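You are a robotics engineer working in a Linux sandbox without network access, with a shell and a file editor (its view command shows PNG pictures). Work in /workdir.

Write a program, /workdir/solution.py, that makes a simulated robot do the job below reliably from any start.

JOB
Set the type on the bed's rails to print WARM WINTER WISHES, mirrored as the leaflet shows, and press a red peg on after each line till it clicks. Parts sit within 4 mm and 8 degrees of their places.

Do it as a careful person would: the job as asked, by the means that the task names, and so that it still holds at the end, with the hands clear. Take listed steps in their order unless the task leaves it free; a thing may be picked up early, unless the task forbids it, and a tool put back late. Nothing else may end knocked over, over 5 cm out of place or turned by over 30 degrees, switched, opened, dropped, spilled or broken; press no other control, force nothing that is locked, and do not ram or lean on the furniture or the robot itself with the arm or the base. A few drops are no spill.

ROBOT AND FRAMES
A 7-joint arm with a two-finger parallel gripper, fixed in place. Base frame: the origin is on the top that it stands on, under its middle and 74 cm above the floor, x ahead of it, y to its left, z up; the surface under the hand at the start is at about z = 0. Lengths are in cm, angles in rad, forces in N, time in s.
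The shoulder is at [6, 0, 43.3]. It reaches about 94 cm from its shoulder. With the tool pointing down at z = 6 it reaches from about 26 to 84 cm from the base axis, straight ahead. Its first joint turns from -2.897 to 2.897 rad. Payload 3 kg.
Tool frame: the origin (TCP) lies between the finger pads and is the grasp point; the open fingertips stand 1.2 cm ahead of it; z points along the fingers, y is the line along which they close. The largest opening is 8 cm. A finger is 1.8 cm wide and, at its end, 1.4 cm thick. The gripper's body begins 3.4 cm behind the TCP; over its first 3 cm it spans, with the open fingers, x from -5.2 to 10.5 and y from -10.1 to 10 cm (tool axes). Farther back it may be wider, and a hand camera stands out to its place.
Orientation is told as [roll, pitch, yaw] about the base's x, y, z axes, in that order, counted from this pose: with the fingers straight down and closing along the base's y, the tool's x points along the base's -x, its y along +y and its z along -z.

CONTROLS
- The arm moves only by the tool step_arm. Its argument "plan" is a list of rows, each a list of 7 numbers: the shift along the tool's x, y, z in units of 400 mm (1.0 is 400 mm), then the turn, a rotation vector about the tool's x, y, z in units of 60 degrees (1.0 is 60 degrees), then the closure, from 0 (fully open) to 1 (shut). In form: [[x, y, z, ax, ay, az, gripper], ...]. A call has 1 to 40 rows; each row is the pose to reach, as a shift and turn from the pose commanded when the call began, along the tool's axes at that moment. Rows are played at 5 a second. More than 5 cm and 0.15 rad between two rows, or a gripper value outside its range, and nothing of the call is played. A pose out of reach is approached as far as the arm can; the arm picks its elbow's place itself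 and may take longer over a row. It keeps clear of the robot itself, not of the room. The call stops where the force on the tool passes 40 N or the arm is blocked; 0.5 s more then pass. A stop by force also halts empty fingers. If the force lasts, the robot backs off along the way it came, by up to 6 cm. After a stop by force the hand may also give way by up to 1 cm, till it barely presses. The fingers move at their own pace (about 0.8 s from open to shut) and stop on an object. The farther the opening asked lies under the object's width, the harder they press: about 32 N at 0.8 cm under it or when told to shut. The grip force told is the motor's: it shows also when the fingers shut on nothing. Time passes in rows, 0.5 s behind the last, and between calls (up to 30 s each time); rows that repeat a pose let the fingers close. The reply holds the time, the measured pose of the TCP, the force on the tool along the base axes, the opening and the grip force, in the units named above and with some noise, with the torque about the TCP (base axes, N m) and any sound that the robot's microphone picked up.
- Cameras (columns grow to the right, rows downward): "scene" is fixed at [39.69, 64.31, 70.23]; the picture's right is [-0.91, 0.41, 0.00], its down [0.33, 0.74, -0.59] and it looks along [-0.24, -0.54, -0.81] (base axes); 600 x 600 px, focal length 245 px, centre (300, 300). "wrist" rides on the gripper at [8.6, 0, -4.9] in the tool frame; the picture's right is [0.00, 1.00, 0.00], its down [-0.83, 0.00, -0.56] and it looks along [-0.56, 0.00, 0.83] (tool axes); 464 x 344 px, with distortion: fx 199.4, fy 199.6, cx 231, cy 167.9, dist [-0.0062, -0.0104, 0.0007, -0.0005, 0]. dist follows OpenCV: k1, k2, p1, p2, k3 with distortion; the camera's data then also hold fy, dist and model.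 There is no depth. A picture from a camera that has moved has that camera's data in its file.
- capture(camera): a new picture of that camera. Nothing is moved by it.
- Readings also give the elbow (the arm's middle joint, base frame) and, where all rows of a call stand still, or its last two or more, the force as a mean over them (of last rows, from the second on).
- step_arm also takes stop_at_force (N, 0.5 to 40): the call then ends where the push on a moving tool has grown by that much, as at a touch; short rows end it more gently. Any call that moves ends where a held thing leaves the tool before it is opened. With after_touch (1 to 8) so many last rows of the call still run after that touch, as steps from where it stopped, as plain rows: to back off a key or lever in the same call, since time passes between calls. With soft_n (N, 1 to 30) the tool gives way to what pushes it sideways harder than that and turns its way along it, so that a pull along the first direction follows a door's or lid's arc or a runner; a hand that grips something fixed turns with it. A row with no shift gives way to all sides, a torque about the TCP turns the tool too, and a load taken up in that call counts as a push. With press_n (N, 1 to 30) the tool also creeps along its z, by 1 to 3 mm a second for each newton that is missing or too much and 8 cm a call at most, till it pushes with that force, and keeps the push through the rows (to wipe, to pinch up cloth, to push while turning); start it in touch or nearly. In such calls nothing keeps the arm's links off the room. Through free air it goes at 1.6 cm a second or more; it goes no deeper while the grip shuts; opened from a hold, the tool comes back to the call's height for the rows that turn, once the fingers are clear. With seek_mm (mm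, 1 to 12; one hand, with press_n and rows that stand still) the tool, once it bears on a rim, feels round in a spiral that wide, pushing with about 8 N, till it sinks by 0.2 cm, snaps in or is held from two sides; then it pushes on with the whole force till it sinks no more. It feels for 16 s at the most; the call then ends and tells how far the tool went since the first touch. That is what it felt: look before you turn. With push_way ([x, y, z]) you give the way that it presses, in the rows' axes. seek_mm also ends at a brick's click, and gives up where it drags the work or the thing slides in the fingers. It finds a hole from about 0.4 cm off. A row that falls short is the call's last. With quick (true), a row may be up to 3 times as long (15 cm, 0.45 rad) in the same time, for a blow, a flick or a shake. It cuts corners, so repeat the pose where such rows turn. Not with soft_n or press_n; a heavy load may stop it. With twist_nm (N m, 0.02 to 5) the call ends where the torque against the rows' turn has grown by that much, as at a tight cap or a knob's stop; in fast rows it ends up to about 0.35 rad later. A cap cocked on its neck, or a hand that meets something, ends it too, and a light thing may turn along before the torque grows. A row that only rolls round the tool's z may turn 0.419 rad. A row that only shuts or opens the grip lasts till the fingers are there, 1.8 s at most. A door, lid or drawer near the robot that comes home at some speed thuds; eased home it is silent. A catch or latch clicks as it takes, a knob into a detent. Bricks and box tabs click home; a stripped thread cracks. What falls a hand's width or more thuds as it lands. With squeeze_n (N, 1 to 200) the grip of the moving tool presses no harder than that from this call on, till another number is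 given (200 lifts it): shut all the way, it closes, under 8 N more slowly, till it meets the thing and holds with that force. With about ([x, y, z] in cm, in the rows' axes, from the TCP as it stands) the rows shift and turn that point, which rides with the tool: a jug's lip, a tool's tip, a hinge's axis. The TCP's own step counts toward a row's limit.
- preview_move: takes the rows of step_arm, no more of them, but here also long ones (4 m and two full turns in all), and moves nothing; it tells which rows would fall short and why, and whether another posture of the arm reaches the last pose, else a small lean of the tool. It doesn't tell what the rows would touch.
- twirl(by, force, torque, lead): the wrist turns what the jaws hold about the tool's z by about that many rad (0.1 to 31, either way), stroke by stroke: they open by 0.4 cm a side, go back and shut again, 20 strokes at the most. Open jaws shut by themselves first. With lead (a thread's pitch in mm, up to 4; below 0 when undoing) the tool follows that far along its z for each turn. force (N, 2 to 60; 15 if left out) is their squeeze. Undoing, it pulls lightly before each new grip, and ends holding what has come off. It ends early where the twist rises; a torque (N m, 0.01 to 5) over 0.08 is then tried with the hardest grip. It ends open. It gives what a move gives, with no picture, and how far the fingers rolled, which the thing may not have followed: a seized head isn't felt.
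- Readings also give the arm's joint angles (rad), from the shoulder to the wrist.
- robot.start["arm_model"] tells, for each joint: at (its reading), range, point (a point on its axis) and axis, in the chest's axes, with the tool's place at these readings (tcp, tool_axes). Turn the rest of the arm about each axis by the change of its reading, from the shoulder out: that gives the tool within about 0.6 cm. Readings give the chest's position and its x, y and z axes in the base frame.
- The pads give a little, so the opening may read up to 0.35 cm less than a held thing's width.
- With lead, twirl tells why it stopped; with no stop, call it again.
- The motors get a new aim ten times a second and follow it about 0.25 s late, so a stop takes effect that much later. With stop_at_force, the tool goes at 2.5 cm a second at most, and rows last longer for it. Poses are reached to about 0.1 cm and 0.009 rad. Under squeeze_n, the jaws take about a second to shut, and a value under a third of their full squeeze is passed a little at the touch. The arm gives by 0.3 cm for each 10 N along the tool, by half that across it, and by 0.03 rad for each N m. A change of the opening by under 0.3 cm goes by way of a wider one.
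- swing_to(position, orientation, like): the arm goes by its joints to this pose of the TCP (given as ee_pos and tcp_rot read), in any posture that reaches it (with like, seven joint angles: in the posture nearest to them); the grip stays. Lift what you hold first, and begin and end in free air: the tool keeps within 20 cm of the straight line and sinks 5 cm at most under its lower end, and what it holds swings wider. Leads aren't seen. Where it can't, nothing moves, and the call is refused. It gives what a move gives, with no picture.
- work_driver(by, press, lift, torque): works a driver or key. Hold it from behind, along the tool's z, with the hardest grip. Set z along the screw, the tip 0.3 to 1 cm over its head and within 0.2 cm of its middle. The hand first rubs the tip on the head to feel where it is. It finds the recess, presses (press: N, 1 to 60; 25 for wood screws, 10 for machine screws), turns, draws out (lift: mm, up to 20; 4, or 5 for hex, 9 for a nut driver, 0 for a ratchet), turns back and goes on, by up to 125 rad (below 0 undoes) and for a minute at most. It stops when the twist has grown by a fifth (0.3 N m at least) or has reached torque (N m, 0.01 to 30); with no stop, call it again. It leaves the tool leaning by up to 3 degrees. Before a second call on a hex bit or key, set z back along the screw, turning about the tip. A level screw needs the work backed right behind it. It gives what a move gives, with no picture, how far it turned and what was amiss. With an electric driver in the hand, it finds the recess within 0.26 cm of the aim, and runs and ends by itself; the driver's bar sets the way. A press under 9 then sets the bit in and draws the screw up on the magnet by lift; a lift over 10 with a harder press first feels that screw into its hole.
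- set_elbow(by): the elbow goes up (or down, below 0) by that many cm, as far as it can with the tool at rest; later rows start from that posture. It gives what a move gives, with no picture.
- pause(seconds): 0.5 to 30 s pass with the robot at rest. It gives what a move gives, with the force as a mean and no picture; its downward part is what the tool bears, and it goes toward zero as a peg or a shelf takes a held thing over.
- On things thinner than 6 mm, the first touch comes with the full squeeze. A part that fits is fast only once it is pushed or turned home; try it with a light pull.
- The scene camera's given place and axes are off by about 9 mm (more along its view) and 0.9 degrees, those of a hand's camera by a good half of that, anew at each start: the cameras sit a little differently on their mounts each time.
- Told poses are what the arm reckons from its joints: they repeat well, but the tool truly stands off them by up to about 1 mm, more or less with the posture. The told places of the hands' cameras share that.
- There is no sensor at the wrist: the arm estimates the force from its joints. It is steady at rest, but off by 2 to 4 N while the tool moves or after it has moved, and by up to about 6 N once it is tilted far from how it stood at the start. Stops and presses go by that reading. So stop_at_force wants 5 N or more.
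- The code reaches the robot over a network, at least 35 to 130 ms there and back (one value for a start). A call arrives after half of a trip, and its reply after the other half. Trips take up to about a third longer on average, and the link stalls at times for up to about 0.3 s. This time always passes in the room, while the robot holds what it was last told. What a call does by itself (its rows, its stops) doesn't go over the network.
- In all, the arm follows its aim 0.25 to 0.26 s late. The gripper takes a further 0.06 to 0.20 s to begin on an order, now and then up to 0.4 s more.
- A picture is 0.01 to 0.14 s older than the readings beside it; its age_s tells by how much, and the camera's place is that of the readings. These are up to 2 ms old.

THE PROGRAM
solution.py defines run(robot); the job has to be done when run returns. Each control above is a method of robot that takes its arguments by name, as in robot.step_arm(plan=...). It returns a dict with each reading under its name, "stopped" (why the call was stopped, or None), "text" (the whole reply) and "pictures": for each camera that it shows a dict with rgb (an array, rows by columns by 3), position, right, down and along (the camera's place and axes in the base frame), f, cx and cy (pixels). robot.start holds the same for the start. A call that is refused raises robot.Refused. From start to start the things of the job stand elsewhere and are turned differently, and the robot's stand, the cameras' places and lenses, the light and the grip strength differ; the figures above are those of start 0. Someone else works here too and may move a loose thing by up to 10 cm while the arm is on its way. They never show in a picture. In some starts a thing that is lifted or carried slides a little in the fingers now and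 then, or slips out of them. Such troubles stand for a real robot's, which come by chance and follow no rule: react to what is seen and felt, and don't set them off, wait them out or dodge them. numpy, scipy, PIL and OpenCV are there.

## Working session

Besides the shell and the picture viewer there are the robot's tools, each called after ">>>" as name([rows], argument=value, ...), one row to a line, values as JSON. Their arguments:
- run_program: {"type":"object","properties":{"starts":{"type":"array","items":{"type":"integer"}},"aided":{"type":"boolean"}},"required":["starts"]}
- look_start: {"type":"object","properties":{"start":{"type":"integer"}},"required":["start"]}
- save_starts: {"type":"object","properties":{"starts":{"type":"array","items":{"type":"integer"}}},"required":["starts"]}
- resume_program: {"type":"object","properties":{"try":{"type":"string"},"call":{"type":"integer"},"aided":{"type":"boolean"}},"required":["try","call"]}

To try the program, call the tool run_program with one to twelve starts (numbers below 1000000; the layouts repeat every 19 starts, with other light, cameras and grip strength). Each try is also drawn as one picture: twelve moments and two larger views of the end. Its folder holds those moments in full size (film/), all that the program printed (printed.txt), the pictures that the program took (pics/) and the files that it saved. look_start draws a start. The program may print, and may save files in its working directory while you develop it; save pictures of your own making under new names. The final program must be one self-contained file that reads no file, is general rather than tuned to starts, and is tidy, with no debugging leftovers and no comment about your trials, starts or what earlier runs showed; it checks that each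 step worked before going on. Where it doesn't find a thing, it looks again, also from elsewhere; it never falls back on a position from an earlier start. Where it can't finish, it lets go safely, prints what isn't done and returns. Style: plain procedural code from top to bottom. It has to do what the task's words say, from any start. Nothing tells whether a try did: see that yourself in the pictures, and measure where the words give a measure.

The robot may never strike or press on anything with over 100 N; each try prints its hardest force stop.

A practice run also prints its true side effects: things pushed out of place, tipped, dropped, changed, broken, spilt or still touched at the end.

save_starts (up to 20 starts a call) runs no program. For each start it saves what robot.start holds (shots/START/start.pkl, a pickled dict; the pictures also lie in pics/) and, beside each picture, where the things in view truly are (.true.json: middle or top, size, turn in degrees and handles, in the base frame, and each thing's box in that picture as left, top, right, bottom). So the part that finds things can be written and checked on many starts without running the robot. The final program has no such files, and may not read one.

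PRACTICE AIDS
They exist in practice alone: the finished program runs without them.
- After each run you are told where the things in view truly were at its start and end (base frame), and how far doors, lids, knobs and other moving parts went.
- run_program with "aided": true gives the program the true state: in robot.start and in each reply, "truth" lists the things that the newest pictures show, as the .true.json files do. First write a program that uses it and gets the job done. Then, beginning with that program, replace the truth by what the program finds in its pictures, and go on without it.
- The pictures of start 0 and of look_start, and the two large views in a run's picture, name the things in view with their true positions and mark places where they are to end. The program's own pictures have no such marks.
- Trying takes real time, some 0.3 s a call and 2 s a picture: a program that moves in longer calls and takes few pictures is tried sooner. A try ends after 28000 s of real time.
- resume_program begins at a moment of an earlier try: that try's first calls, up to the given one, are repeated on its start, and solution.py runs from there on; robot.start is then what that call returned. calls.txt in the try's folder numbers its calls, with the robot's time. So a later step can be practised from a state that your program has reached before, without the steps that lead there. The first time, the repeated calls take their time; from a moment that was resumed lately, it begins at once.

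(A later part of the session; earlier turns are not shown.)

```bash
cd /workdir && ls && cat src/70_grasp.py && cat t67.py && cat build.sh && cat final.py
```

```text
a.png
b.png
base.py
big.txt
build.sh
c.png
c6.pkl
cal.pkl
dbg.py
dbgsol.py
ed.py
elb.pkl
exp1.py
exp10.py
exp11.py
exp2.py
exp3.py
exp4.py
exp5.py
exp6.py
exp7.py
exp8.py
exp9.py
fin.py
fin2.py
final.py
geo.py
glyphs.pkl
held.pkl
lib.py
lib_reg.npy
libold.py
libold_reg.npy
mk8.sh
mont.py
off.py
old
pegs.pkl
pics
runs
sa.py
sd.py
shots
sl.py
sm.py
solution.py
src
start0
t1.py
t10.py
t11.py
t12.py
t13.py
t14.py
t15.py
t16.py
t17.py
t18.py
t19.py
t2.py
t20.py
t21.py
t22.py
t23.py
t24.py
t25.py
t26.py
t27.py
t28.py
t29.py
t3.py
t30.py
t31.py
t32.py
t33.py
t34.py
t35.py
t36.py
t37.py
t38.py
t39.py
t4.py
t40.py
t41.py
t42.py
t43.py
t44.py
t45.py
t46.py
t47.py
t48.py
t49.py
t5.py
t50.py
t51.py
t52.py
t53.py
t54.py
t55.py
t56.py
t57.py
t58.py
t59.py
t6.py
t60.py
t61.py
t62.py
t62a.txt
t62b.txt
t63.py
t64.py
t65.py
t66.py
t67.py
t7.py
t8.py
t9.py
v1.py
v2.py
v3.py
v4.py


# ---------------------------------------------------------------- choosing grasps and places

def pinch_frames(part):
    """Tool axes that lie square to a part and point most nearly down, each with the part's width between the pads."""
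    frames = []
    for spin in np.radians(np.arange(0, 90, 15)) if part.kind == PEG else [0]:
        ways = (part.pose[:3, :3] @ turn(z=spin)).T
        for k, side in product(range(3), (-1, 1)):
            ahead = min((sign * ways[j] for j in range(3) if j != k for sign in (-1, 1)), key=lambda way: way[2])
            if abs(ways[k, 2]) < 0.62:
                frames.append((np.c_[np.cross(side * ways[k], ahead), side * ways[k], ahead], part.size[k]))
    return frames


def grasp_of(part, square, width, lean=0.0, skew=(0.0, 0.0), offset=(0, 0, 0)):
    """A grasp that leans about the closing line and lies askew to the part by the given angles."""
    twist = square @ turn(x=skew[0], z=skew[1]) @ square.T
    axes, middle = twist @ square @ turn(y=lean), part.pose[:3, 3]
    corners = (corners_of(part) - middle) @ axes
    back = np.clip(-corners[:, 2].min() - 0.25 - 0.6 * abs(np.sin(2 * lean)), 0.3, 1.2)
    tool = pose(middle + offset - back * axes[:, 2], axes)
    span = 2 * np.abs(corners[:, 1]).max()
    tips = carry(tool, finger_points(span + 0.6, FINGER_SECTIONS[:1]))
    way = rising_way(tool)
    tool = shifted(tool, way * max(0, (ground(tips) + 0.25 - tips[:, 2]).max()) / way[2])
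    held = pose(middle, twist @ part.pose[:3, :3])
    pads = local(held, carry(tool, grid(np.linspace(-0.8, 0.8, 5), [0], np.linspace(-0.5, 1.1, 5))))
    cover = np.mean((np.abs(pads) < part.size / 2).all(1))
    return SimpleNamespace(tool=tool, grip=np.linalg.inv(tool) @ held, width=width, span=span, cover=cover,
                           cost=0.6 * abs(lean) + 5 * np.hypot(*skew) + 3 * max(0, 0.5 - cover))


def hand_costs(tools, openings, but, lift=5.0):
    """The cost and the posture for working at each tool pose, coming from above; infinite where that can't be done."""
    tools, openings = np.array(tools), np.broadcast_to(np.round(openings, 1), len(tools))
    costs, postures = np.full(len(tools), np.inf), np.zeros((len(tools), 7))
    solids = big_solids() + small_solids(but)
    rises = np.array([rising_way(tool) for tool in tools])
    body, fingers = clearance(tools, HAND_POINTS, solids), np.zeros(len(tools))
    for opening in np.unique(openings):
        chosen = (openings == opening) & (body > 0.3)
        if chosen.any():
            sweep = tools[chosen].copy()
            fingers[chosen] = 3
            for _ in range(4):
                fingers[chosen] = np.minimum(fingers[chosen], clearance(sweep, finger_points(opening), solids))
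                sweep[:, :3, 3] += 0.7 * rises[chosen]
    free = np.flatnonzero(fingers > 0.1)
    if len(free):
        above = tools[free].copy()
        above[:, :3, 3] += lift * rises[free]
        high, reached_high = solve_joints(above)
        low, reached_low = solve_joints(tools[free], high)
        room = np.min([body[free], arm_clearance(low), arm_clearance(high), clearance(above, HAND_POINTS, solids)], 0)
        cost = (posture_strain(low) + posture_strain(high)) / 2 + shunning(above)
        cost += np.clip(1.3 - room, 0, 1) + 4 * np.clip(0.22 - fingers[free], 0, 1)
        costs[free], postures[free] = np.where(reached_high & reached_low & (room > 0.3), cost, np.inf), high
    return costs, postures


def best_grasp(part, grasps, least_slack=0.4):
    """The cheapest of the grasps that the hand can make, with its opening and posture, or None."""
    grasps = [grasp for grasp in grasps if grasp.cover > 0.25 and grasp.tool[2, 2] < -0.45 and np.isfinite(grasp.cost)]
    neighbours = [solid_of(other) for other in now.parts if other is not part and apart(other.pose, part.pose)[0] < 4]
    grasps = [grasp for grasp in grasps if clearance([grasp.tool], finger_points(grasp.span), neighbours)[0] > 0.05]
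    best = None
    for slack, extra in ((1.4, 0.0), (0.7, 0.4), (0.42, 1.2), (0.24, 1.7)):
        if not grasps or slack < least_slack or best and best.total < extra + 0.5:
            break
        costs, postures = hand_costs([grasp.tool for grasp in grasps], [grasp.span + slack for grasp in grasps], part)
        costs += extra + np.array([grasp.cost for grasp in grasps]) + 0.25 * np.abs(postures - now.joints).max(1)
        k = costs.argmin()
        if np.isfinite(costs[k]) and (best is None or costs[k] < best.total):
            best = SimpleNamespace(**vars(grasps[k]), total=costs[k], opening=grasps[k].span + slack,
                                   posture=postures[k])
    return best


def direct_grasp(part, goal):
    """A grasp from straight over the part's face with which it can also be set at its goal."""
    grasps = []
    for square, width in pinch_frames(part):
        if square[:, 2] @ part.pose[:3, 2] > -0.9 or part.kind != PEG and abs(square[:, 1] @ part.pose[:3, 1]) < 0.9:
            continue
        for flip, lean in product((0, np.pi) if part.kind in SYMMETRIC + PEG else (0,), (0, -0.12, 0.12)):
            spin = np.arctan2(*(square[:, 1] @ part.pose[:3, :2])[::-1]) - np.pi / 2 if part.kind == PEG else 0
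            turned = new_part(part.kind, part.pose @ flat_pose(0, 0, flip + spin))
            aside = 0 if part.kind == PEG else max(0, 1.15 + abs(lean) - part.size[0] / 2)
            grasp = grasp_of(turned, square, width, lean, offset=-aside * turned.pose[:3, 0])
            grasp.cost += 4 * abs(lean)
            grasps.append(grasp)
    if grasps:
        tools = [goal @ pose(UP * 0.1) @ np.linalg.inv(grasp.grip) for grasp in grasps]
        costs, _ = hand_costs(tools, grasps[0].width, part, 3.0)
        for grasp, cost in zip(grasps, costs):
            grasp.cost += cost
    between_lines = ground(part.pose[:3, 3]) == BED_TOP
    return best_grasp(part, grasps, 0.2 if between_lines else 0.4)


def landings(part, grip):
    """Ways to set a held part down over the origin, the cheapest first; it may be left to tip or sink the last bit.

    Each tells the tool's pose, the pose that the part comes to rest in and the quarter turns still due.
    """
    results = []
    corners = corners_of(copy_at(part, pose(axes=grip[:3, :3])))
    ways = [sign * grip[:3, k] for k in range(3) for sign in (-1, 1)]
    if part.kind == PEG:
        side = unit(np.cross(grip[:3, 2], (0, 1, 0)) if abs(grip[1, 2]) < 0.7 else -UP)
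        ways = [grip[:3, 2], -grip[:3, 2], side, -side]
    for way in ways:
        if way[2] < 0.3 and abs(way[1]) < 0.7:
            across = unit((0, 1, 0) - way * way[1])
            level = np.array([np.cross(across, way), across, way])
            base, _, height = (corners @ level.T).max(0)
            lean, due = np.arctan2(way[0], -way[2]), 1 - round(way @ grip[:3, 2])
            for tilt in np.arange(0, min(0.57, np.arctan2(base, height) - 0.18, abs(lean) + 0.01), 0.08):
                axes = turn(y=-np.sign(lean) * tilt) @ level
                tool = pose(-axes @ grip[:3, 3] - UP * (corners @ axes[2]).min(), axes)
                hand_gap, finger_gap = (carry(tool, points)[:, 2].min() for points in (HAND_POINTS, finger_points(4.0)))
                sink = max(0, 0.5 - hand_gap, 0.16 - finger_gap)
                if sink < 0.7 and axes[2, 2] < -0.55:
                    results.append(SimpleNamespace(
                        tool=shifted(tool, sink * UP), rest=pose(height * UP, level @ grip[:3, :3]), due=due,
                        cost=0.5 * abs(lean) + 2.5 * tilt + 5 * sink + 5 * due))
    return sorted(results, key=lambda landing: landing.cost)


def shifting_grasp(part):
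    """A grasp, however awkward, that lets the part be set down elsewhere and as nearly face up as can be."""
    skews = [skew for skew in product((0, -0.2, 0.2, -0.4, 0.4), repeat=2) if np.hypot(*skew) < 0.5]
    wide_skews = list(product((0, -0.1, 0.1, -0.2, 0.2), (-0.5, 0.5, -0.62, 0.62)))
    best = None
    for chosen, step, good_enough in ((skews[:1], 0.15, 3.5), (skews[1:], 0.15, np.inf), (wide_skews, 0.075, np.inf)):
        grasps = []
        for (square, width), lean in product(pinch_frames(part), np.arange(-1.2, 1.21, step)):
            if (square @ turn(y=lean))[2, 2] < -0.3:
                for landing, skew in product(landings(part, grasp_of(part, square, width, lean).grip)[:1], chosen):
                    grasp = grasp_of(part, square, width, lean, skew)
                    grasp.cost, grasp.due = grasp.cost + landing.cost, landing.due
                    grasps.append(grasp)
        best = min(filter(None, (best, best_grasp(part, grasps))), key=lambda grasp: grasp.total, default=None)
        if best and best.total < good_enough + 5 * (part.pose[2, 2] < -0.7):
            break
    return best


def free_places(part):
    """Level places in the open and in easy reach, the handiest first."""
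    spots = carry(now.bed, grid(np.arange(-30, 31, 2.0), np.arange(-20, 13, 2.0), [0]))
    around = ground(spots[:, None] + grid((-3, 0, 3), (-3, 0, 3), [0]))
    spots[:, 2] = around[:, 0]
    room = distance_to([solid_of(other) for other in now.parts if other is not part] + fixtures()[1:2], spots + UP)
    reach = np.linalg.norm(spots[:, :2] - now.joint_points[0, :2], axis=1)
    costs = 0.02 * np.linalg.norm(spots - part.pose[:3, 3], axis=1)
    costs += 0.1 * np.clip(np.abs(reach - 48) - 8, 0, 50) + np.clip(6 - room, 0, 9)
    order = [k for k in np.argsort(costs) if np.ptp(around[k]) == 0 and room[k] > 3]
    kept = []
    for k in order:
        if len(kept) < 6 and all(np.linalg.norm(spots[k] - spots[j]) > 5 for j in kept):
            kept.append(k)
    return spots[kept], costs[kept]


def best_landing(part, grip, opening):
    """The tool pose and posture for setting a held part down where it can be turned further if need be, or None."""
    choices = [(landing, flat_pose(*spot[:2], yaw, spot[2]), place_cost) for spot, place_cost in zip(*free_places(part))
               for landing in landings(part, grip)[:14] for yaw in np.radians(np.arange(0, 360, 30))]
    if not choices:
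        return None
    tools = [place @ landing.tool for landing, place, _ in choices]
    costs, postures = hand_costs(tools, opening, part)
    costs += [landing.cost + place_cost for landing, _, place_cost in choices]
    costs += 0.25 * np.abs(postures - now.joints).max(1)
    order = [k for k in np.argsort(costs) if np.isfinite(costs[k])]
    tested = []
    for k in order:
        landing, place, _ = choices[k]
        as_good = landing.due == choices[order[0]][0].due
        if as_good and len(tested) < 6 and all(apart(place, other)[1] > 0.6 for other in tested):
            tested.append(place)
            further = landing.due and shifting_grasp(copy_at(part, place @ landing.rest))
            if not landing.due or further and further.due < landing.due:
                return tools[k], postures[k]
    return (tools[order[0]], postures[order[0]]) if order else None
import pickle, sys, glob, numpy as np
import dbgsol as S
from dbgsol import *
S.DBG=lambda *a: None
for run,lo,hi in (('044_start740',539,560),('044_start749',560,575),('044_start742',463,500)):
  for f in sorted(glob.glob(f'runs/{run}/state_*.pkl'),key=lambda f:int(f.split('_')[-1][:-4])):
    c=int(f.split('_')[-1][:-4])
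    if lo<=c<=hi:
        vars(now).update(pickle.load(open(f,'rb')))
        for p in strays_on_bed(loose_parts()):
            g=direct_grasp(p,p.pose)
            print(run,c,p.kind,p.tries,np.round(local(now.bed,p.pose[:3,3]),2),round(np.degrees(yaw_of(np.linalg.inv(now.bed)@p.pose)),1),g and (round(g.total,2),round(g.opening,2)))
#!/bin/bash
cd /workdir; cat src/[0-8]*.py > lib.py; cat dbg.py >> lib.py; cp lib.py solution.py; cat ${1:-src/90_run.py} >> solution.py
import glob, re, ast
text = ''.join(open(f).read() for f in sorted(glob.glob('/workdir/src/*.py')))
text = '\n'.join(l for l in text.split('\n') if not re.match(r'\s*(DBG|CHECK|SAVE)\(', l))
text = text.replace('COUNTED(robot)', 'robot')
text = re.sub(r'SAVED\((.*)\)\n', r'\1\n', text)
assert not re.search('DBG|SAVE|CHECK|COUNTED', text)
tree = ast.parse(text)
open('/workdir/solution.py', 'w').write(text)
used = [n.id for n in ast.walk(tree) if isinstance(n, ast.Name) and isinstance(n.ctx, ast.Load)]
top = [n.name for n in tree.body if isinstance(n, ast.FunctionDef)] + [m.id for n in tree.body if isinstance(n, ast.Assign) for t in n.targets for m in ast.walk(t) if isinstance(m, ast.Name)]
print('unused top', [t for t in top if t not in used])
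for f in ast.walk(tree):
    if isinstance(f, ast.FunctionDef):
        loads = {n.id for n in ast.walk(f) if isinstance(n, ast.Name) and isinstance(n.ctx, ast.Load)}
        stores = {n.id for n in ast.walk(f) if isinstance(n, ast.Name) and isinstance(n.ctx, ast.Store)} | {a.arg for a in f.args.args}
        if stores - loads - {'_'}: print('unused', f.name, stores - loads - {'_'})
        if stores & set(top): print('shadows', f.name, stores & set(top))
lens = [len(l) for l in text.split('\n')]
print(len(lens), 'lines;', sum(n > 120 for n in lens), 'over 120; max', max(lens))
```

```bash
cd /workdir && wc -l src/* && cat src/90_run.py && cat exp11.py | head -150
```

```text
    82 src/00_head.py
    82 src/10_geom.py
   157 src/20_arm.py
   194 src/30_move.py
   100 src/40_cam.py
    88 src/50_edges.py
   104 src/55_bed.py
   570 src/60_parts.py
   188 src/70_grasp.py
   541 src/80_hand.py
    47 src/90_run.py
  2153 total


# ---------------------------------------------------------------- the job

def survey():
    """Finds the bed, the leaflet and the parts; tells whether the bed was found."""
    far = [make_view(now.robot.start["pictures"]["scene"], False)]
    SAVE(far[0]); SAVE(make_view(now.robot.start["pictures"]["wrist"], True))
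    for swerve in (0.0, 0.6, -0.6):
        now.mat = now.bed = find_mat(far)
        if now.bed is None:
            far = [snap("scene")]
            continue
        now.leaflet, now.leaflet_doubt = leaflet_pose(*LEAFLET_FOOT, 0), (15, 6)
        if forearm_at_post():
            unwind()
        views = tour(BED_VIEWS, swerve)
        if views and calibrate(views):
            now.leaflet, now.leaflet_doubt = find_leaflet(views), (10, 0.5)
            views += tour(TABLE_VIEWS)
            calibrate(views)
            now.leaflet, now.leaflet_doubt = find_leaflet(views), (0, 0)
            learn_wood(views)
            search_table(views)
            return True
        now.mount = np.eye(4)
        far = views + [snap("scene")]
    return False


def run(robot):
    vars(now).clear()
    vars(now).update(robot=COUNTED(robot), mount=np.eye(4), parts=[], held=None, opening=8.0, rail_offset=0.0,
                     shunned=[], doubts=[], least_worth=0.52)
    note(robot.start)
    read_arm_model(robot.start)
    blocks = [(row, column) for row, letters in enumerate(LINES) for column in range(len(letters))]
    pegs = [(row, len(letters)) for row, letters in enumerate(LINES)]
    if survey():
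        if complete(blocks):
            complete(blocks + pegs)
        tour(BED_VIEWS[:1])
    else:
        print("The hand could not get a close look at the bed.")
    for row, column in open_slots(blocks + pegs):
        kind = kind_for((row, column))
        print(f"Not done: line {row + 1}, place {column + 1} ({NAMES.get(kind, kind)}).")


# ---------------------------------------------------------------- the job

def survey():
    """Finds the bed, the leaflet and the parts; tells whether the bed was found."""
    far = [make_view(now.robot.start["pictures"]["scene"], False)]
    SAVE(far[0]); SAVE(make_view(now.robot.start["pictures"]["wrist"], True))
    for swerve in (0.0, 0.6, -0.6):
        now.mat = now.bed = find_mat(far)
        if now.bed is None:
            far = [snap("scene")]
            continue
        now.leaflet, now.leaflet_doubt = leaflet_pose(*LEAFLET_FOOT, 0), (15, 6)
        if forearm_at_post():
            unwind()
        views = tour(BED_VIEWS, swerve)
        if views and calibrate(views):
            now.leaflet, now.leaflet_doubt = find_leaflet(views), (10, 0.5)
            views += tour(TABLE_VIEWS)
            calibrate(views)
            now.leaflet, now.leaflet_doubt = find_leaflet(views), (0, 0)
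            learn_wood(views)
            search_table(views)
            return True
        now.mount = np.eye(4)
        far = views + [snap("scene")]
    return False


def run(robot):
    vars(now).clear()
    vars(now).update(robot=COUNTED(robot), mount=np.eye(4), parts=[], held=None, opening=8.0, rail_offset=0.0,
                     shunned=[], doubts=[], least_worth=0.52)
    note(robot.start)
    read_arm_model(robot.start)
    blocks = [(row, column) for row, letters in enumerate(LINES) for column in range(len(letters))]
    pegs = [(row, len(letters)) for row, letters in enumerate(LINES)]
    if survey():
        if complete(blocks):
            complete(blocks + pegs)
        tour(BED_VIEWS[:1])
    else:
        print("The hand could not get a close look at the bed.")
    for row, column in open_slots(blocks + pegs):
        kind = kind_for((row, column))
        print(f"Not done: line {row + 1}, place {column + 1} ({NAMES.get(kind, kind)}).")


_survey, _check, _n = survey, check_slots, [0]
def survey():
    found = _survey()
    now.bed = now.bed @ pose((-0.3, 0, 0))
    return found
def check_slots():
    _check()
    _n[0] += 1
    if _n[0] == 1:
        DBG('FORCED AMISS')
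        for other in now.parts:
            if other.slot and other.slot[0] == 1 and other.slot[1] >= 3:
                other.slot, other.tries, other.examined = None, 0, False
```

```bash
cd /workdir && cat src/80_hand.py
```

```text
# ---------------------------------------------------------------- keeping track of the parts

def loose_parts():
    return [part for part in now.parts if part.slot is None and part is not now.held]


def forget(part):
    now.parts = [other for other in now.parts if other is not part]


def confirms(seen, part):
    """Whether a new fit can be trusted; it takes less where the part is found just where it was."""
    return seen.worth > (0.38 if apart(seen.pose, part.pose)[0] < 0.4 else 0.5)


def glance_at(part):
    """Looks at a part from where the hand is; if it hasn't moved, the pictures from its examination count too."""
    view = snap()
    forget(part)
    seen = judged(copy_at(part, part.pose), [view])
    if seen.worth < 0.3 or apart(seen.pose, part.pose)[0] > 0.5:
        part.views = []
    return look_again(part, [view] + part.views)


def look_again(part, views):
    """Replaces what is known of a part by what the views show in its place; if they show none, looks all round."""
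    forget(part)
    seen = identify(part.pose[:3, 3], views, [part], len(views) > 1 and not part.views)
    DBG('again', part.kind, *((seen.kind, seen.size[0], seen.worth, seen.read, seen.pose[:3, 3] - part.pose[:3, 3], 'tilt', np.degrees(np.arccos(np.clip(seen.pose[2, 2], -1, 1)))) if seen else ()))
    if seen is None or not confirms(seen, part):
        search_near(part.pose[:3, 3])
        return False
    if seen.kind == part.kind == PEG and not seen.read:
        seen.read = part.read
        if seen.pose[:3, 2] @ part.pose[:3, 2] < 0:
            seen.pose = seen.pose @ pose(axes=turn(x=np.pi))
    vars(part).update(vars(seen), tries=part.tries, examined=part.examined, views=part.views)
    now.parts.append(part)
    return True


def examine(part):
    """Looks at a part from close by; at a lying peg also along its axis, so that its ends show."""
    spot, axis = part.pose[:3, 3], part.pose[:3, 2]
    views = views_around(spot, 15, 3)
    if part.kind == PEG and abs(axis[2]) < 0.7:
        for end in (-axis, axis):
            views += look_at(spot, 15, 0.85, np.arctan2(end[1], end[0]))
    part.examined, part.views = True, []
    look_again(part, views)
    part.views = views


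def rescan(views, middle, reach, thorough=False):
    """Brings the list of loose parts near a point up to date; gives the places that stay unexplained."""
    covered = []
    for part in list(now.parts):
        near = [view for view in nearest_views(part.pose[:3, 3], views) if sees(view, corners_of(part), 32).all()]
        if near and np.all(np.abs(local(now.bed, part.pose[:3, 3]) - local(now.bed, middle))[:2] < reach):
            seen = judged(copy_at(part, part.pose), near)
            if part.slot and seen.worth < 0.6:
                covered.append(part.pose[:3, 3] + BLOCK_HEIGHT * UP)
            elif not confirms(seen, part):
                forget(part)
    doubts = find_parts(views, middle, reach, covered, thorough)
    DBG('scan', ''.join(sorted(part.kind for part in loose_parts())), len(now.parts), [local(now.bed, d)[:2].round().tolist() for d in doubts])
    return doubts


def views_around(spot, distance, count=2):
    """Pictures of a spot from different sides."""
    views = look_at(spot, distance, 0.35)
    heading, step = yaw_of(now.tool) + np.pi, 1.3 * np.sign(now.joints[6] + 0.8)
    for k in range(1, count):
        views += look_at(spot, distance, 0.5, heading + k * step)
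    return views


def inspect(spot):
    """Looks closely for whatever lies at a spot."""
    rescan(views_around(spot, 15, 3), spot, (4.5, 4.5), True)


def search_near(spot):
    """Looks for a part that is no longer where it was."""
    spot = np.r_[spot[:2], ground(spot) + 1.2]
    for doubt in rescan(views_around(spot, 24), spot, (15, 15))[:3]:
        if len(now.parts) < len(ALL_KINDS):
            inspect(doubt)


def tour(stations, swerve=0.0):
    views = []
    for x, y, distance, slant, heading in stations:
        views += look_at(carry(now.bed, (x, y, 1.5)), distance, slant, yaw_of(now.bed) + heading + swerve)
    return views


def search_table(views):
    now.parts = [part for part in now.parts if part.slot]
    now.doubts = rescan(views, carry(now.bed, (0, -1, 0)), (52, 32))


# ---------------------------------------------------------------- taking and setting down

def sliding_axes():
    """The level way along the pads, the closing line and the way in which a held part would slide down."""
    closing, downward = now.tool[:3, 1], -rising_way(now.tool)
    return np.c_[np.cross(closing, downward), closing, downward]


def grip_terms(part):
    """Equations for a small motion that would set a held part square and centred between the pads."""
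    closing, axes, ways = now.tool[:3, 1], part.pose[:3, :3], sliding_axes()
    nearest = axes[:, np.abs(closing @ axes).argmax()]
    nearest = nearest * np.sign(nearest @ closing)
    if part.kind == PEG and abs(closing @ axes[:, 2]) < 0.7:
        nearest = unit(closing - axes[:, 2] * (closing @ axes[:, 2]))
    expected = now.tool @ now.grip
    wanted = np.r_[(expected[:3, 3] - part.pose[:3, 3]) @ ways, np.cross(nearest, closing) @ ways]
    wanted[1] = closing @ (now.tool[:3, 3] - part.pose[:3, 3])
    wanted[4] = rotation_vector(expected[:3, :3] @ axes.T) @ closing
    firm = np.array([5, 20, 2, 100, 30, 100])
    return np.kron(np.eye(2), ways.T) * firm[:, None], wanted * firm


def holding():
    """Whether the fingers still hold the part; if not, it is looked for."""
    if slipped():
        part, now.held = now.held, None
        print("A part slipped out of the fingers; looking for it.")
        DBG('LOST', part.kind, local(now.bed, now.tool[:3, 3]))
        forget(part)
        if now.tool[2, 3] < TYPE_TOP + 3:
            rise(4.0)
        search_near(now.tool[:3, 3])
    return now.held is not None


def measure_grip(view):
    """The held part as a wrist picture shows it, where it may have slid and turned between the pads."""
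    view.opening = 9.0
    part, middle, ways = now.held, now.held.pose[:3, 3], sliding_axes()
    frames = np.array([pose(middle, turn(*ways[:, 1] * angle) @ part.pose[:3, :3])
                       for angle in np.arange(-0.6, 0.61, 0.05)])
    shifts = grid(np.arange(-0.4, 0.41, 0.08), [0], np.arange(-0.5, 1.31, 0.05)) @ ways.T
    total, weight = edge_answers(view, part, frames, shifts)
    match = total - 0.25 * weight
    guesses = [copy_at(part, shifted(frames[k], shifts[match[:, k].argmax()])) for k in np.argsort(-match.max(0))[:10]]
    guesses.append(copy_at(part, part.pose))
    for guess in guesses:
        fit_part(guess, [view], (3, 2, 1.5, 1.5), grip_terms)
        if part.kind == PEG:
            guess.pose = guess.pose @ flat_pose(0, 0, -yaw_of(np.linalg.inv(part.pose) @ guess.pose))
        distance, angle = apart(guess.pose, part.pose)
        guess.worth = guess.evidence - min(8, 10 * distance + 40 * angle)
    return max(guesses, key=lambda guess: guess.worth)


def check_grip():
    seen = measure_grip(snap())
    DBG('pre', change := np.linalg.inv(now.tool) @ seen.pose @ np.linalg.inv(now.grip)) if 0 else (change := np.linalg.inv(now.tool) @ seen.pose @ np.linalg.inv(now.grip))
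    DBG('grip', now.held.kind, seen.score, (change @ now.grip)[:3, 3] - now.grip[:3, 3], np.degrees(rotation_vector(change[:3, :3])), now.reply['gripper_width'])
    now.held.pose, now.grip = seen.pose, np.linalg.inv(now.tool) @ seen.pose


def over_grasp(grasp, height):
    return shifted(grasp.tool, height * rising_way(grasp.tool))


def take(part, plan):
    """Looks closely at a part, grips it as the plan says and lifts it; tells whether the hand then holds it."""
    grasp = plan(part)
    for _ in range(3):
        if not (grasp and travel(over_grasp(grasp, 5), grasp.posture, grasp.opening) and glance_at(part)):
            return False
        grasp = plan(part)
        if grasp and alike(now.tool, over_grasp(grasp, 5), 1.5, 0.3):
            break
    if not (grasp and travel(over_grasp(grasp, 3.2), grasp.posture, grasp.opening)):
        return False
    reached, part.views = creep(grasp.tool, 8), []
    if reached or apart(now.tool, grasp.tool)[0] < 0.7:
        play([grasp.tool if reached else now.tool], 0.0)
        DBG('shut', now.reply['gripper_width'], grasp.width, grasp.total, np.degrees(np.arccos(-now.tool[2, 2])), np.array(now.reply['force']))
        if grasp.width - 0.4 < now.reply["gripper_width"] < max(grasp.width + 0.3, grasp.span):
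            now.held, now.grip = part, shifted(grasp.grip, local(now.tool, grasp.tool[:3, 3]) * [1, 0, 1])
            rise(4.0)
            return holding()
        play([now.tool], grasp.opening)
    print("The fingers missed a part; looking at it again.")
    DBG('MISSED', part.kind)
    now.shunned.append((over_grasp(grasp, 5), (2, 0.2)))
    rise(5.0)
    part.examined = False
    return False


def holding_at(place):
    """The tool pose that puts the held part at a pose."""
    return place @ np.linalg.inv(now.grip)


def let_go(opening):
    part, now.held = now.held, None
    play([now.tool] * 2, opening)
    rise(5.0)
    return part


def set_aside():
    """Sets the held part down in the open, as nearly face up as the hand can."""
    opening = now.reply["gripper_width"] + 1.2
    check_grip()
    for _ in range(3):
        landing = best_landing(now.held, now.grip, opening)
        DBG('aside', *((local(now.bed, landing[0][:3, 3]), np.degrees(np.arccos(-landing[0][2, 2])), np.degrees(np.arccos(np.clip((landing[0] @ now.grip)[2, 2], -1, 1)))) if landing else ()))
        arrived = landing and travel(shifted(landing[0], 3 * UP), landing[1])
        if not holding():
            return
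        planned = now.grip
        check_grip()
        if arrived and apart(planned, now.grip)[1] < 0.15:
            break
    part_gap, finger_gap, hand_gap = ((points[:, 2] - ground(points)).min() for points in (
        corners_of(now.held), carry(now.tool, finger_points(opening)), carry(now.tool, HAND_POINTS)))
    lowest = shifted(now.tool, -min(part_gap + 0.25, finger_gap, hand_gap - 0.2) * UP)
    if creep(shifted(lowest, 1.25 * UP), 8):
        creep(lowest, 6, 0.15)
    if holding():
        part = let_go(opening)
        part.examined = False
        look_again(part, [snap()])


# ---------------------------------------------------------------- seating the parts

def kind_for(slot):
    row, column = slot
    return (LINES[row] + PEG)[column]


def slot_pose(slot, short=0.0):
    """Where a block or, after the last block of a line, the peg belongs; a block may be left short of it."""
    row, column = slot
    if kind_for(slot) == PEG:
        return now.bed @ pose((STUDS[row], RAILS[row], BED_TOP + PEG_HEIGHT / 2))
    widths = np.array([WIDTHS[letter] for letter in LINES[row]])
    widths += (RAIL_LENGTHS[row] - widths.sum()) / len(widths)
    along = STOP_FACE - widths[:column].sum() - widths[column] / 2 - short
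    return now.bed @ pose((along, RAILS[row], BED_TOP + BLOCK_HEIGHT / 2))


def shortfall(slot):
    """How far short of its slot the robot's stand makes the hand leave a block; the next block pushes it home."""
    choices = grid(np.arange(0, 5, 0.25), (0, np.pi))
    tools = [slot_pose(slot, short) @ pose(0.9 * UP, turn(z=way) @ DOWN) for short, way in choices]
    return choices[np.argmax(clearance(tools, HAND_POINTS, big_solids()) > 0.4), 0]


def entry_of(slot):
    """How far short of its slot a block has to come down."""
    before = slot[0], max(0, slot[1] - 1)
    seen = [-local(slot_pose(before), part.pose[:3, 3])[0] for part in now.parts if part.slot == before]
    return max(shortfall(slot), shortfall(before), *seen)


def open_slots(slots):
    return [slot for slot in slots if all(part.slot != slot for part in now.parts)]


def held_offset(goal):
    return local(goal, now.held.pose[:3, 3])


def held_by(goal, *offset):
    """The tool pose that holds the part at an offset from its goal."""
    return holding_at(goal @ pose(offset))


def grip_suits_slot():
    """Whether the part sits upright in the fingers, with their tips clear of its neighbour and of the bed."""
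    half = now.held.size / 2
    tips = local(now.grip, finger_points(now.reply["gripper_width"]))
    tips = tips[tips[:, 2] < half[2]]
    gap = 0.17 if now.held.kind == PEG else 0.03
    return now.grip[2, 2] < -0.93 and np.all(tips[:, 0] < half[0] + gap) and np.all(tips[:, 2] > 0.2 - half[2])


def seat_block(goal, back):
    """Lowers the held block short of its place, feels for the rail to either side and slides the block up."""
    play(line(now.tool, held_by(goal, -back - 0.15, 0, 2.8)))
    if slipped() or not creep(held_by(goal, -back - 0.1, 0, 1.0), 7, 0.4):
        return False
    for aside in now.rail_offset + np.array([0, 0.1, -0.1, 0.2, -0.2]):
        play([held_by(goal, -back, aside, 0.85)])
        creep(held_by(goal, -back, aside, -0.4), 6, 0.1)
        DBG('down', held_offset(goal), aside, np.array(now.reply['force']) @ goal[:3, :3])
        if slipped():
            return False
        if held_offset(goal)[2] < 0.28:
            break
    else:
        return False
    now.rail_offset = 0.7 * aside
    creep(shifted(now.tool, 0.05 * UP + (0.05 - held_offset(goal)[0]) * goal[:3, 0]), 9, 0.12)
    DBG('slid', held_offset(goal), np.array(now.reply['force']) @ goal[:3, :3])
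    return True


def seat_peg(goal):
    """Presses the held peg on its stud; tells whether it clicked."""
    play(line(now.tool, held_by(goal, 0, 0, 2.8)))
    if slipped() or not creep(held_by(goal, 0, 0, 1.6), 7, 0.4):
        return False
    play([held_by(goal, 0, 0, 1.5)])
    creep(held_by(goal, 0, 0, -0.4), 6, 0.1)
    DBG('down', held_offset(goal), np.array(now.reply['force']) @ goal[:3, :3])
    if "snap" not in str(now.reply.get("heard")) and not slipped():
        play([now.tool] * 2, press_n=15, seek_mm=4)
        DBG('sought', held_offset(goal), np.array(now.reply['force']) @ goal[:3, :3])
    return "snap" in str(now.reply.get("heard"))


def seen_short(part, goal, views):
    """How far short of its goal the views show a part standing square on the bed; None if they don't show it so."""
    forget(part)
    best, least_worth = None, 0.45
    for short, view in product((0,) if part.kind == PEG else np.arange(0, 3, 0.5), nearest_views(goal[:3, 3], views)):
        seen = judged(fit_part(new_part(part.kind, goal @ pose((-short, 0, 0))), [view], (4, 3)), [view])
        at = local(goal, seen.pose[:3, 3])
        DBG('placed', part.kind, seen.worth, seen.read, at, np.degrees(rotation_vector(goal[:3, :3].T @ seen.pose[:3, :3])), short)
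        square = seen.pose[2, 2] > 0.995 and (part.kind == PEG or apart(seen.pose, goal)[1] < 0.1)
        along = 0 if part.kind == PEG else min(0, at[0])
        if square and seen.worth > least_worth and np.linalg.norm(at - (along, 0, 0)) < 0.35:
            best, least_worth = -along, seen.worth
            if seen.worth > 0.65:
                break
    now.parts.append(part)
    return best


def measure_short(part, goal, views):
    """As the views show it, or, where that isn't at its goal, as closer looks do."""
    short = seen_short(part, goal, views)
    if short is None or short > SHORT_ENOUGH:
        again = seen_short(part, goal, views_around(goal[:3, 3], 15))
        return short if again is None else again
    return short


def close_up(row, short):
    for part in now.parts:
        if part.slot and part.slot[0] == row and part.kind != PEG:
            part.pose = slot_pose(part.slot, short)


def release_in(slot):
    """Lets go of a seated part and looks at it; tells whether it stands in its slot."""
    planned = shortfall(slot)
    part = let_go(now.reply["gripper_width"] + (0.9 if now.held.kind == PEG else 0.42))
    close_up(slot[0], planned)
    short = measure_short(part, slot_pose(slot, planned), [snap()])
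    part.examined = False
    if short is None:
        return False
    part.pose = slot_pose(slot, planned + short)
    if short > SHORT_ENOUGH:
        close_up(slot[0], planned + short)
        return False
    part.slot = slot
    return True


def way_round(end):
    """Tool poses and postures that lead to a pose by the bed's corners, so as not to pass over the type that is set."""
    corners = carry(now.bed, [(x, y, end[2, 3]) for x, y in ((-12, 11.5), (12, 11.5), (12, -11.5), (-12, -11.5))])
    tools = [pose(corner, end[:3, :3]) for corner in corners] + [end]
    postures, reached = solve_joints(tools, solve_joints([end])[0][0])
    free = reached & (free_room(tools, postures, now.opening) > 0) & (posture_strain(postures) < 1.5)
    taken = np.reshape([part.pose[:2, 3] for part in now.parts if part.slot], (-1, 1, 2))

    def risk(way):
        places = [now.tool[:2, 3]] + [tools[k][:2, 3] for k in way]
        points = np.vstack([np.linspace(a, b, int(np.linalg.norm(b - a)) + 1) for a, b in zip(places, places[1:])])
        return 0.08 * len(points) + (np.linalg.norm(points - taken, axis=2) < 4).any(0).sum()

    ways = [way + [4] for way in ([], [0], [2], [1, 0], [2, 3]) if free[way].all()]
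    return [(tools[k], postures[k]) for k in min(ways, key=risk)]


def deliver(slot):
    """Carries the held part to its slot and seats it; tells whether it then stands there."""
    goal, back = slot_pose(slot, shortfall(slot)), entry_of(slot) - shortfall(slot) + 0.3
    for attempt in range(3):
        for tool, posture in way_round(held_by(goal, -7, -4, 3.8)):
            travel(tool, posture)
            if not holding():
                return False
        check_grip()
        if not grip_suits_slot():
            DBG('UNSUITED', now.grip)
            break
        tool = held_by(goal, -back - 0.15, 0, 3.4)
        seated = travel(tool, solve_joints([tool], now.joints)[0][0]) and (
            seat_peg(goal) if now.held.kind == PEG else seat_block(goal, back + 0.2 * attempt))
        if not holding():
            return False
        if seated:
            return release_in(slot)
        rise(3.8 - held_offset(goal)[2])
    if holding():
        set_aside()
    search_near(goal[:3, 3])
    return False


def look_over_bed():
    views = tour(BED_VIEWS[1:])
    follow_bed(views)
    return views


def strays_on_bed(parts):
    """The loose parts that lie in the way of the lines, the highest and the farthest from the stops first."""
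    zone = box((-9.5, -8.3, 0), (8.5, 8.3, 9), now.bed)
    strays = [part for part in parts if box_distance(zone, corners_of(part)).min() < 0]
    return sorted(strays, key=lambda part: local(now.bed, part.pose[:3, 3]) @ (1, 0, -10))


def in_surplus(part):
    """Whether more parts of this kind seem to be there than the job has, so that one of them was misread."""
    return sum(other.kind == part.kind for other in now.parts) > ALL_KINDS.count(part.kind)


def parts_to_try():
    """The loose parts that haven't been given up on, the least tried first."""
    return sorted((part for part in loose_parts() if part.tries < 8), key=lambda part: part.tries)


def fill(slot):
    """Finds a part for a slot and sets it there; tells whether that worked."""
    kind, searches = kind_for(slot), [0.8, -0.8]

    def slot_grasp(part):
        return direct_grasp(part, slot_pose(slot, entry_of(slot))) if part.kind == kind else None

    def effort(part):
        """The cost of bringing a part straight to the slot; infinite while it or others must be shifted first."""
        grasp = all(stray is part for stray in strays_on_bed(parts_to_try())) and slot_grasp(part)
        return grasp.total + part.tries if grasp and grasp.total < 3 + 2 * part.tries else np.inf

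    def clearing_grasp(part):
        if np.isfinite(effort(part)):
            return None
        return strays_on_bed([part]) and part.kind != UNREAD and direct_grasp(part, part.pose) or shifting_grasp(part)

    for _ in range(30):
        CHECK(('fill', slot, kind))
        loose = parts_to_try()
        strays, fitting = strays_on_bed(loose), [part for part in loose if part.kind == kind]
        efforts = [effort(part) for part in fitting]
        awkward = strays or fitting or [part for part in loose if part.kind == UNREAD and kind != PEG]
        suspects = [part for part in loose if in_surplus(part) and not part.examined]
        if strays and not strays[0].examined:
            examine(strays[0])
        elif np.isfinite(efforts).any():
            part = fitting[np.argmin(efforts)]
            part.tries += 1
            if take(part, slot_grasp):
                if deliver(slot):
                    return True
                look_over_bed()
        elif awkward and not awkward[0].examined and not awkward[0].read:
            examine(awkward[0])
        elif awkward:
            if take(awkward[0], clearing_grasp):
                set_aside()
            awkward[0].tries += 1
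        elif now.doubts:
            inspect(now.doubts.pop(0))
        elif suspects:
            examine(suspects[0])
        elif searches:
            now.least_worth = 0.45
            search_table(tour(BED_VIEWS[:3] + TABLE_VIEWS, searches.pop()))
        else:
            break
    return False


def push_home(row, views):
    """Pushes a line that leaves its peg no room toward its stop with the shut fingers; tells whether it did."""
    close_up(row, 0)
    last = next(part for part in now.parts if part.slot == (row, len(LINES[row]) - 1))
    goal = slot_pose(last.slot)
    short = seen_short(last, goal, views)
    DBG('end', row, short)
    if short is None or short < ROOM_FOR_PEG:
        return False
    behind = (-last.size[0] / 2 - short - 1.3, 0, STUD_TOP + 1.45 - goal[2, 3])
    tools = [goal @ pose(behind, turn(z=way) @ DOWN) for way in (0, np.pi)]
    costs, postures = hand_costs(tools, 0.0, last)
    tool, posture = tools[costs.argmin()], postures[costs.argmin()]
    if not (np.isfinite(costs).any() and travel(shifted(tool, 5 * UP), posture, 0.0)):
        return False
    if creep(tool, 7):
        creep(shifted(tool, (short + 0.55) * goal[:3, 0]), 7, 0.08)
        DBG('pushed', local(tool, now.tool[:3, 3]), np.array(now.reply['force']) @ goal[:3, :3])
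        play([tool])
    rise(5.0)
    return True


def check_slots():
    """Looks over all that is set; a part that is amiss counts as loose again, with the rest of its line."""
    views = look_over_bed()
    if any([push_home(row, views) for row in range(len(LINES))]):
        views = look_over_bed()
    for part in sorted((part for part in now.parts if part.slot), key=lambda part: part.slot):
        short = part.slot and measure_short(part, slot_pose(part.slot), views)
        if part.slot and (short is None or short > SHORT_ENOUGH):
            row, column = part.slot
            DBG('AMISS', part.slot)
            for other in now.parts:
                if other.slot and other.slot[0] == row and other.slot[1] >= column:
                    other.slot, other.tries, other.examined = None, 0, False


def complete(slots):
    """Fills the slots in their order until a look over the bed finds all of them filled."""
    for _ in range(3):
        if not all(fill(slot) for slot in open_slots(slots)):
            return False
        check_slots()
        if not open_slots(slots):
            return True
    return False
```

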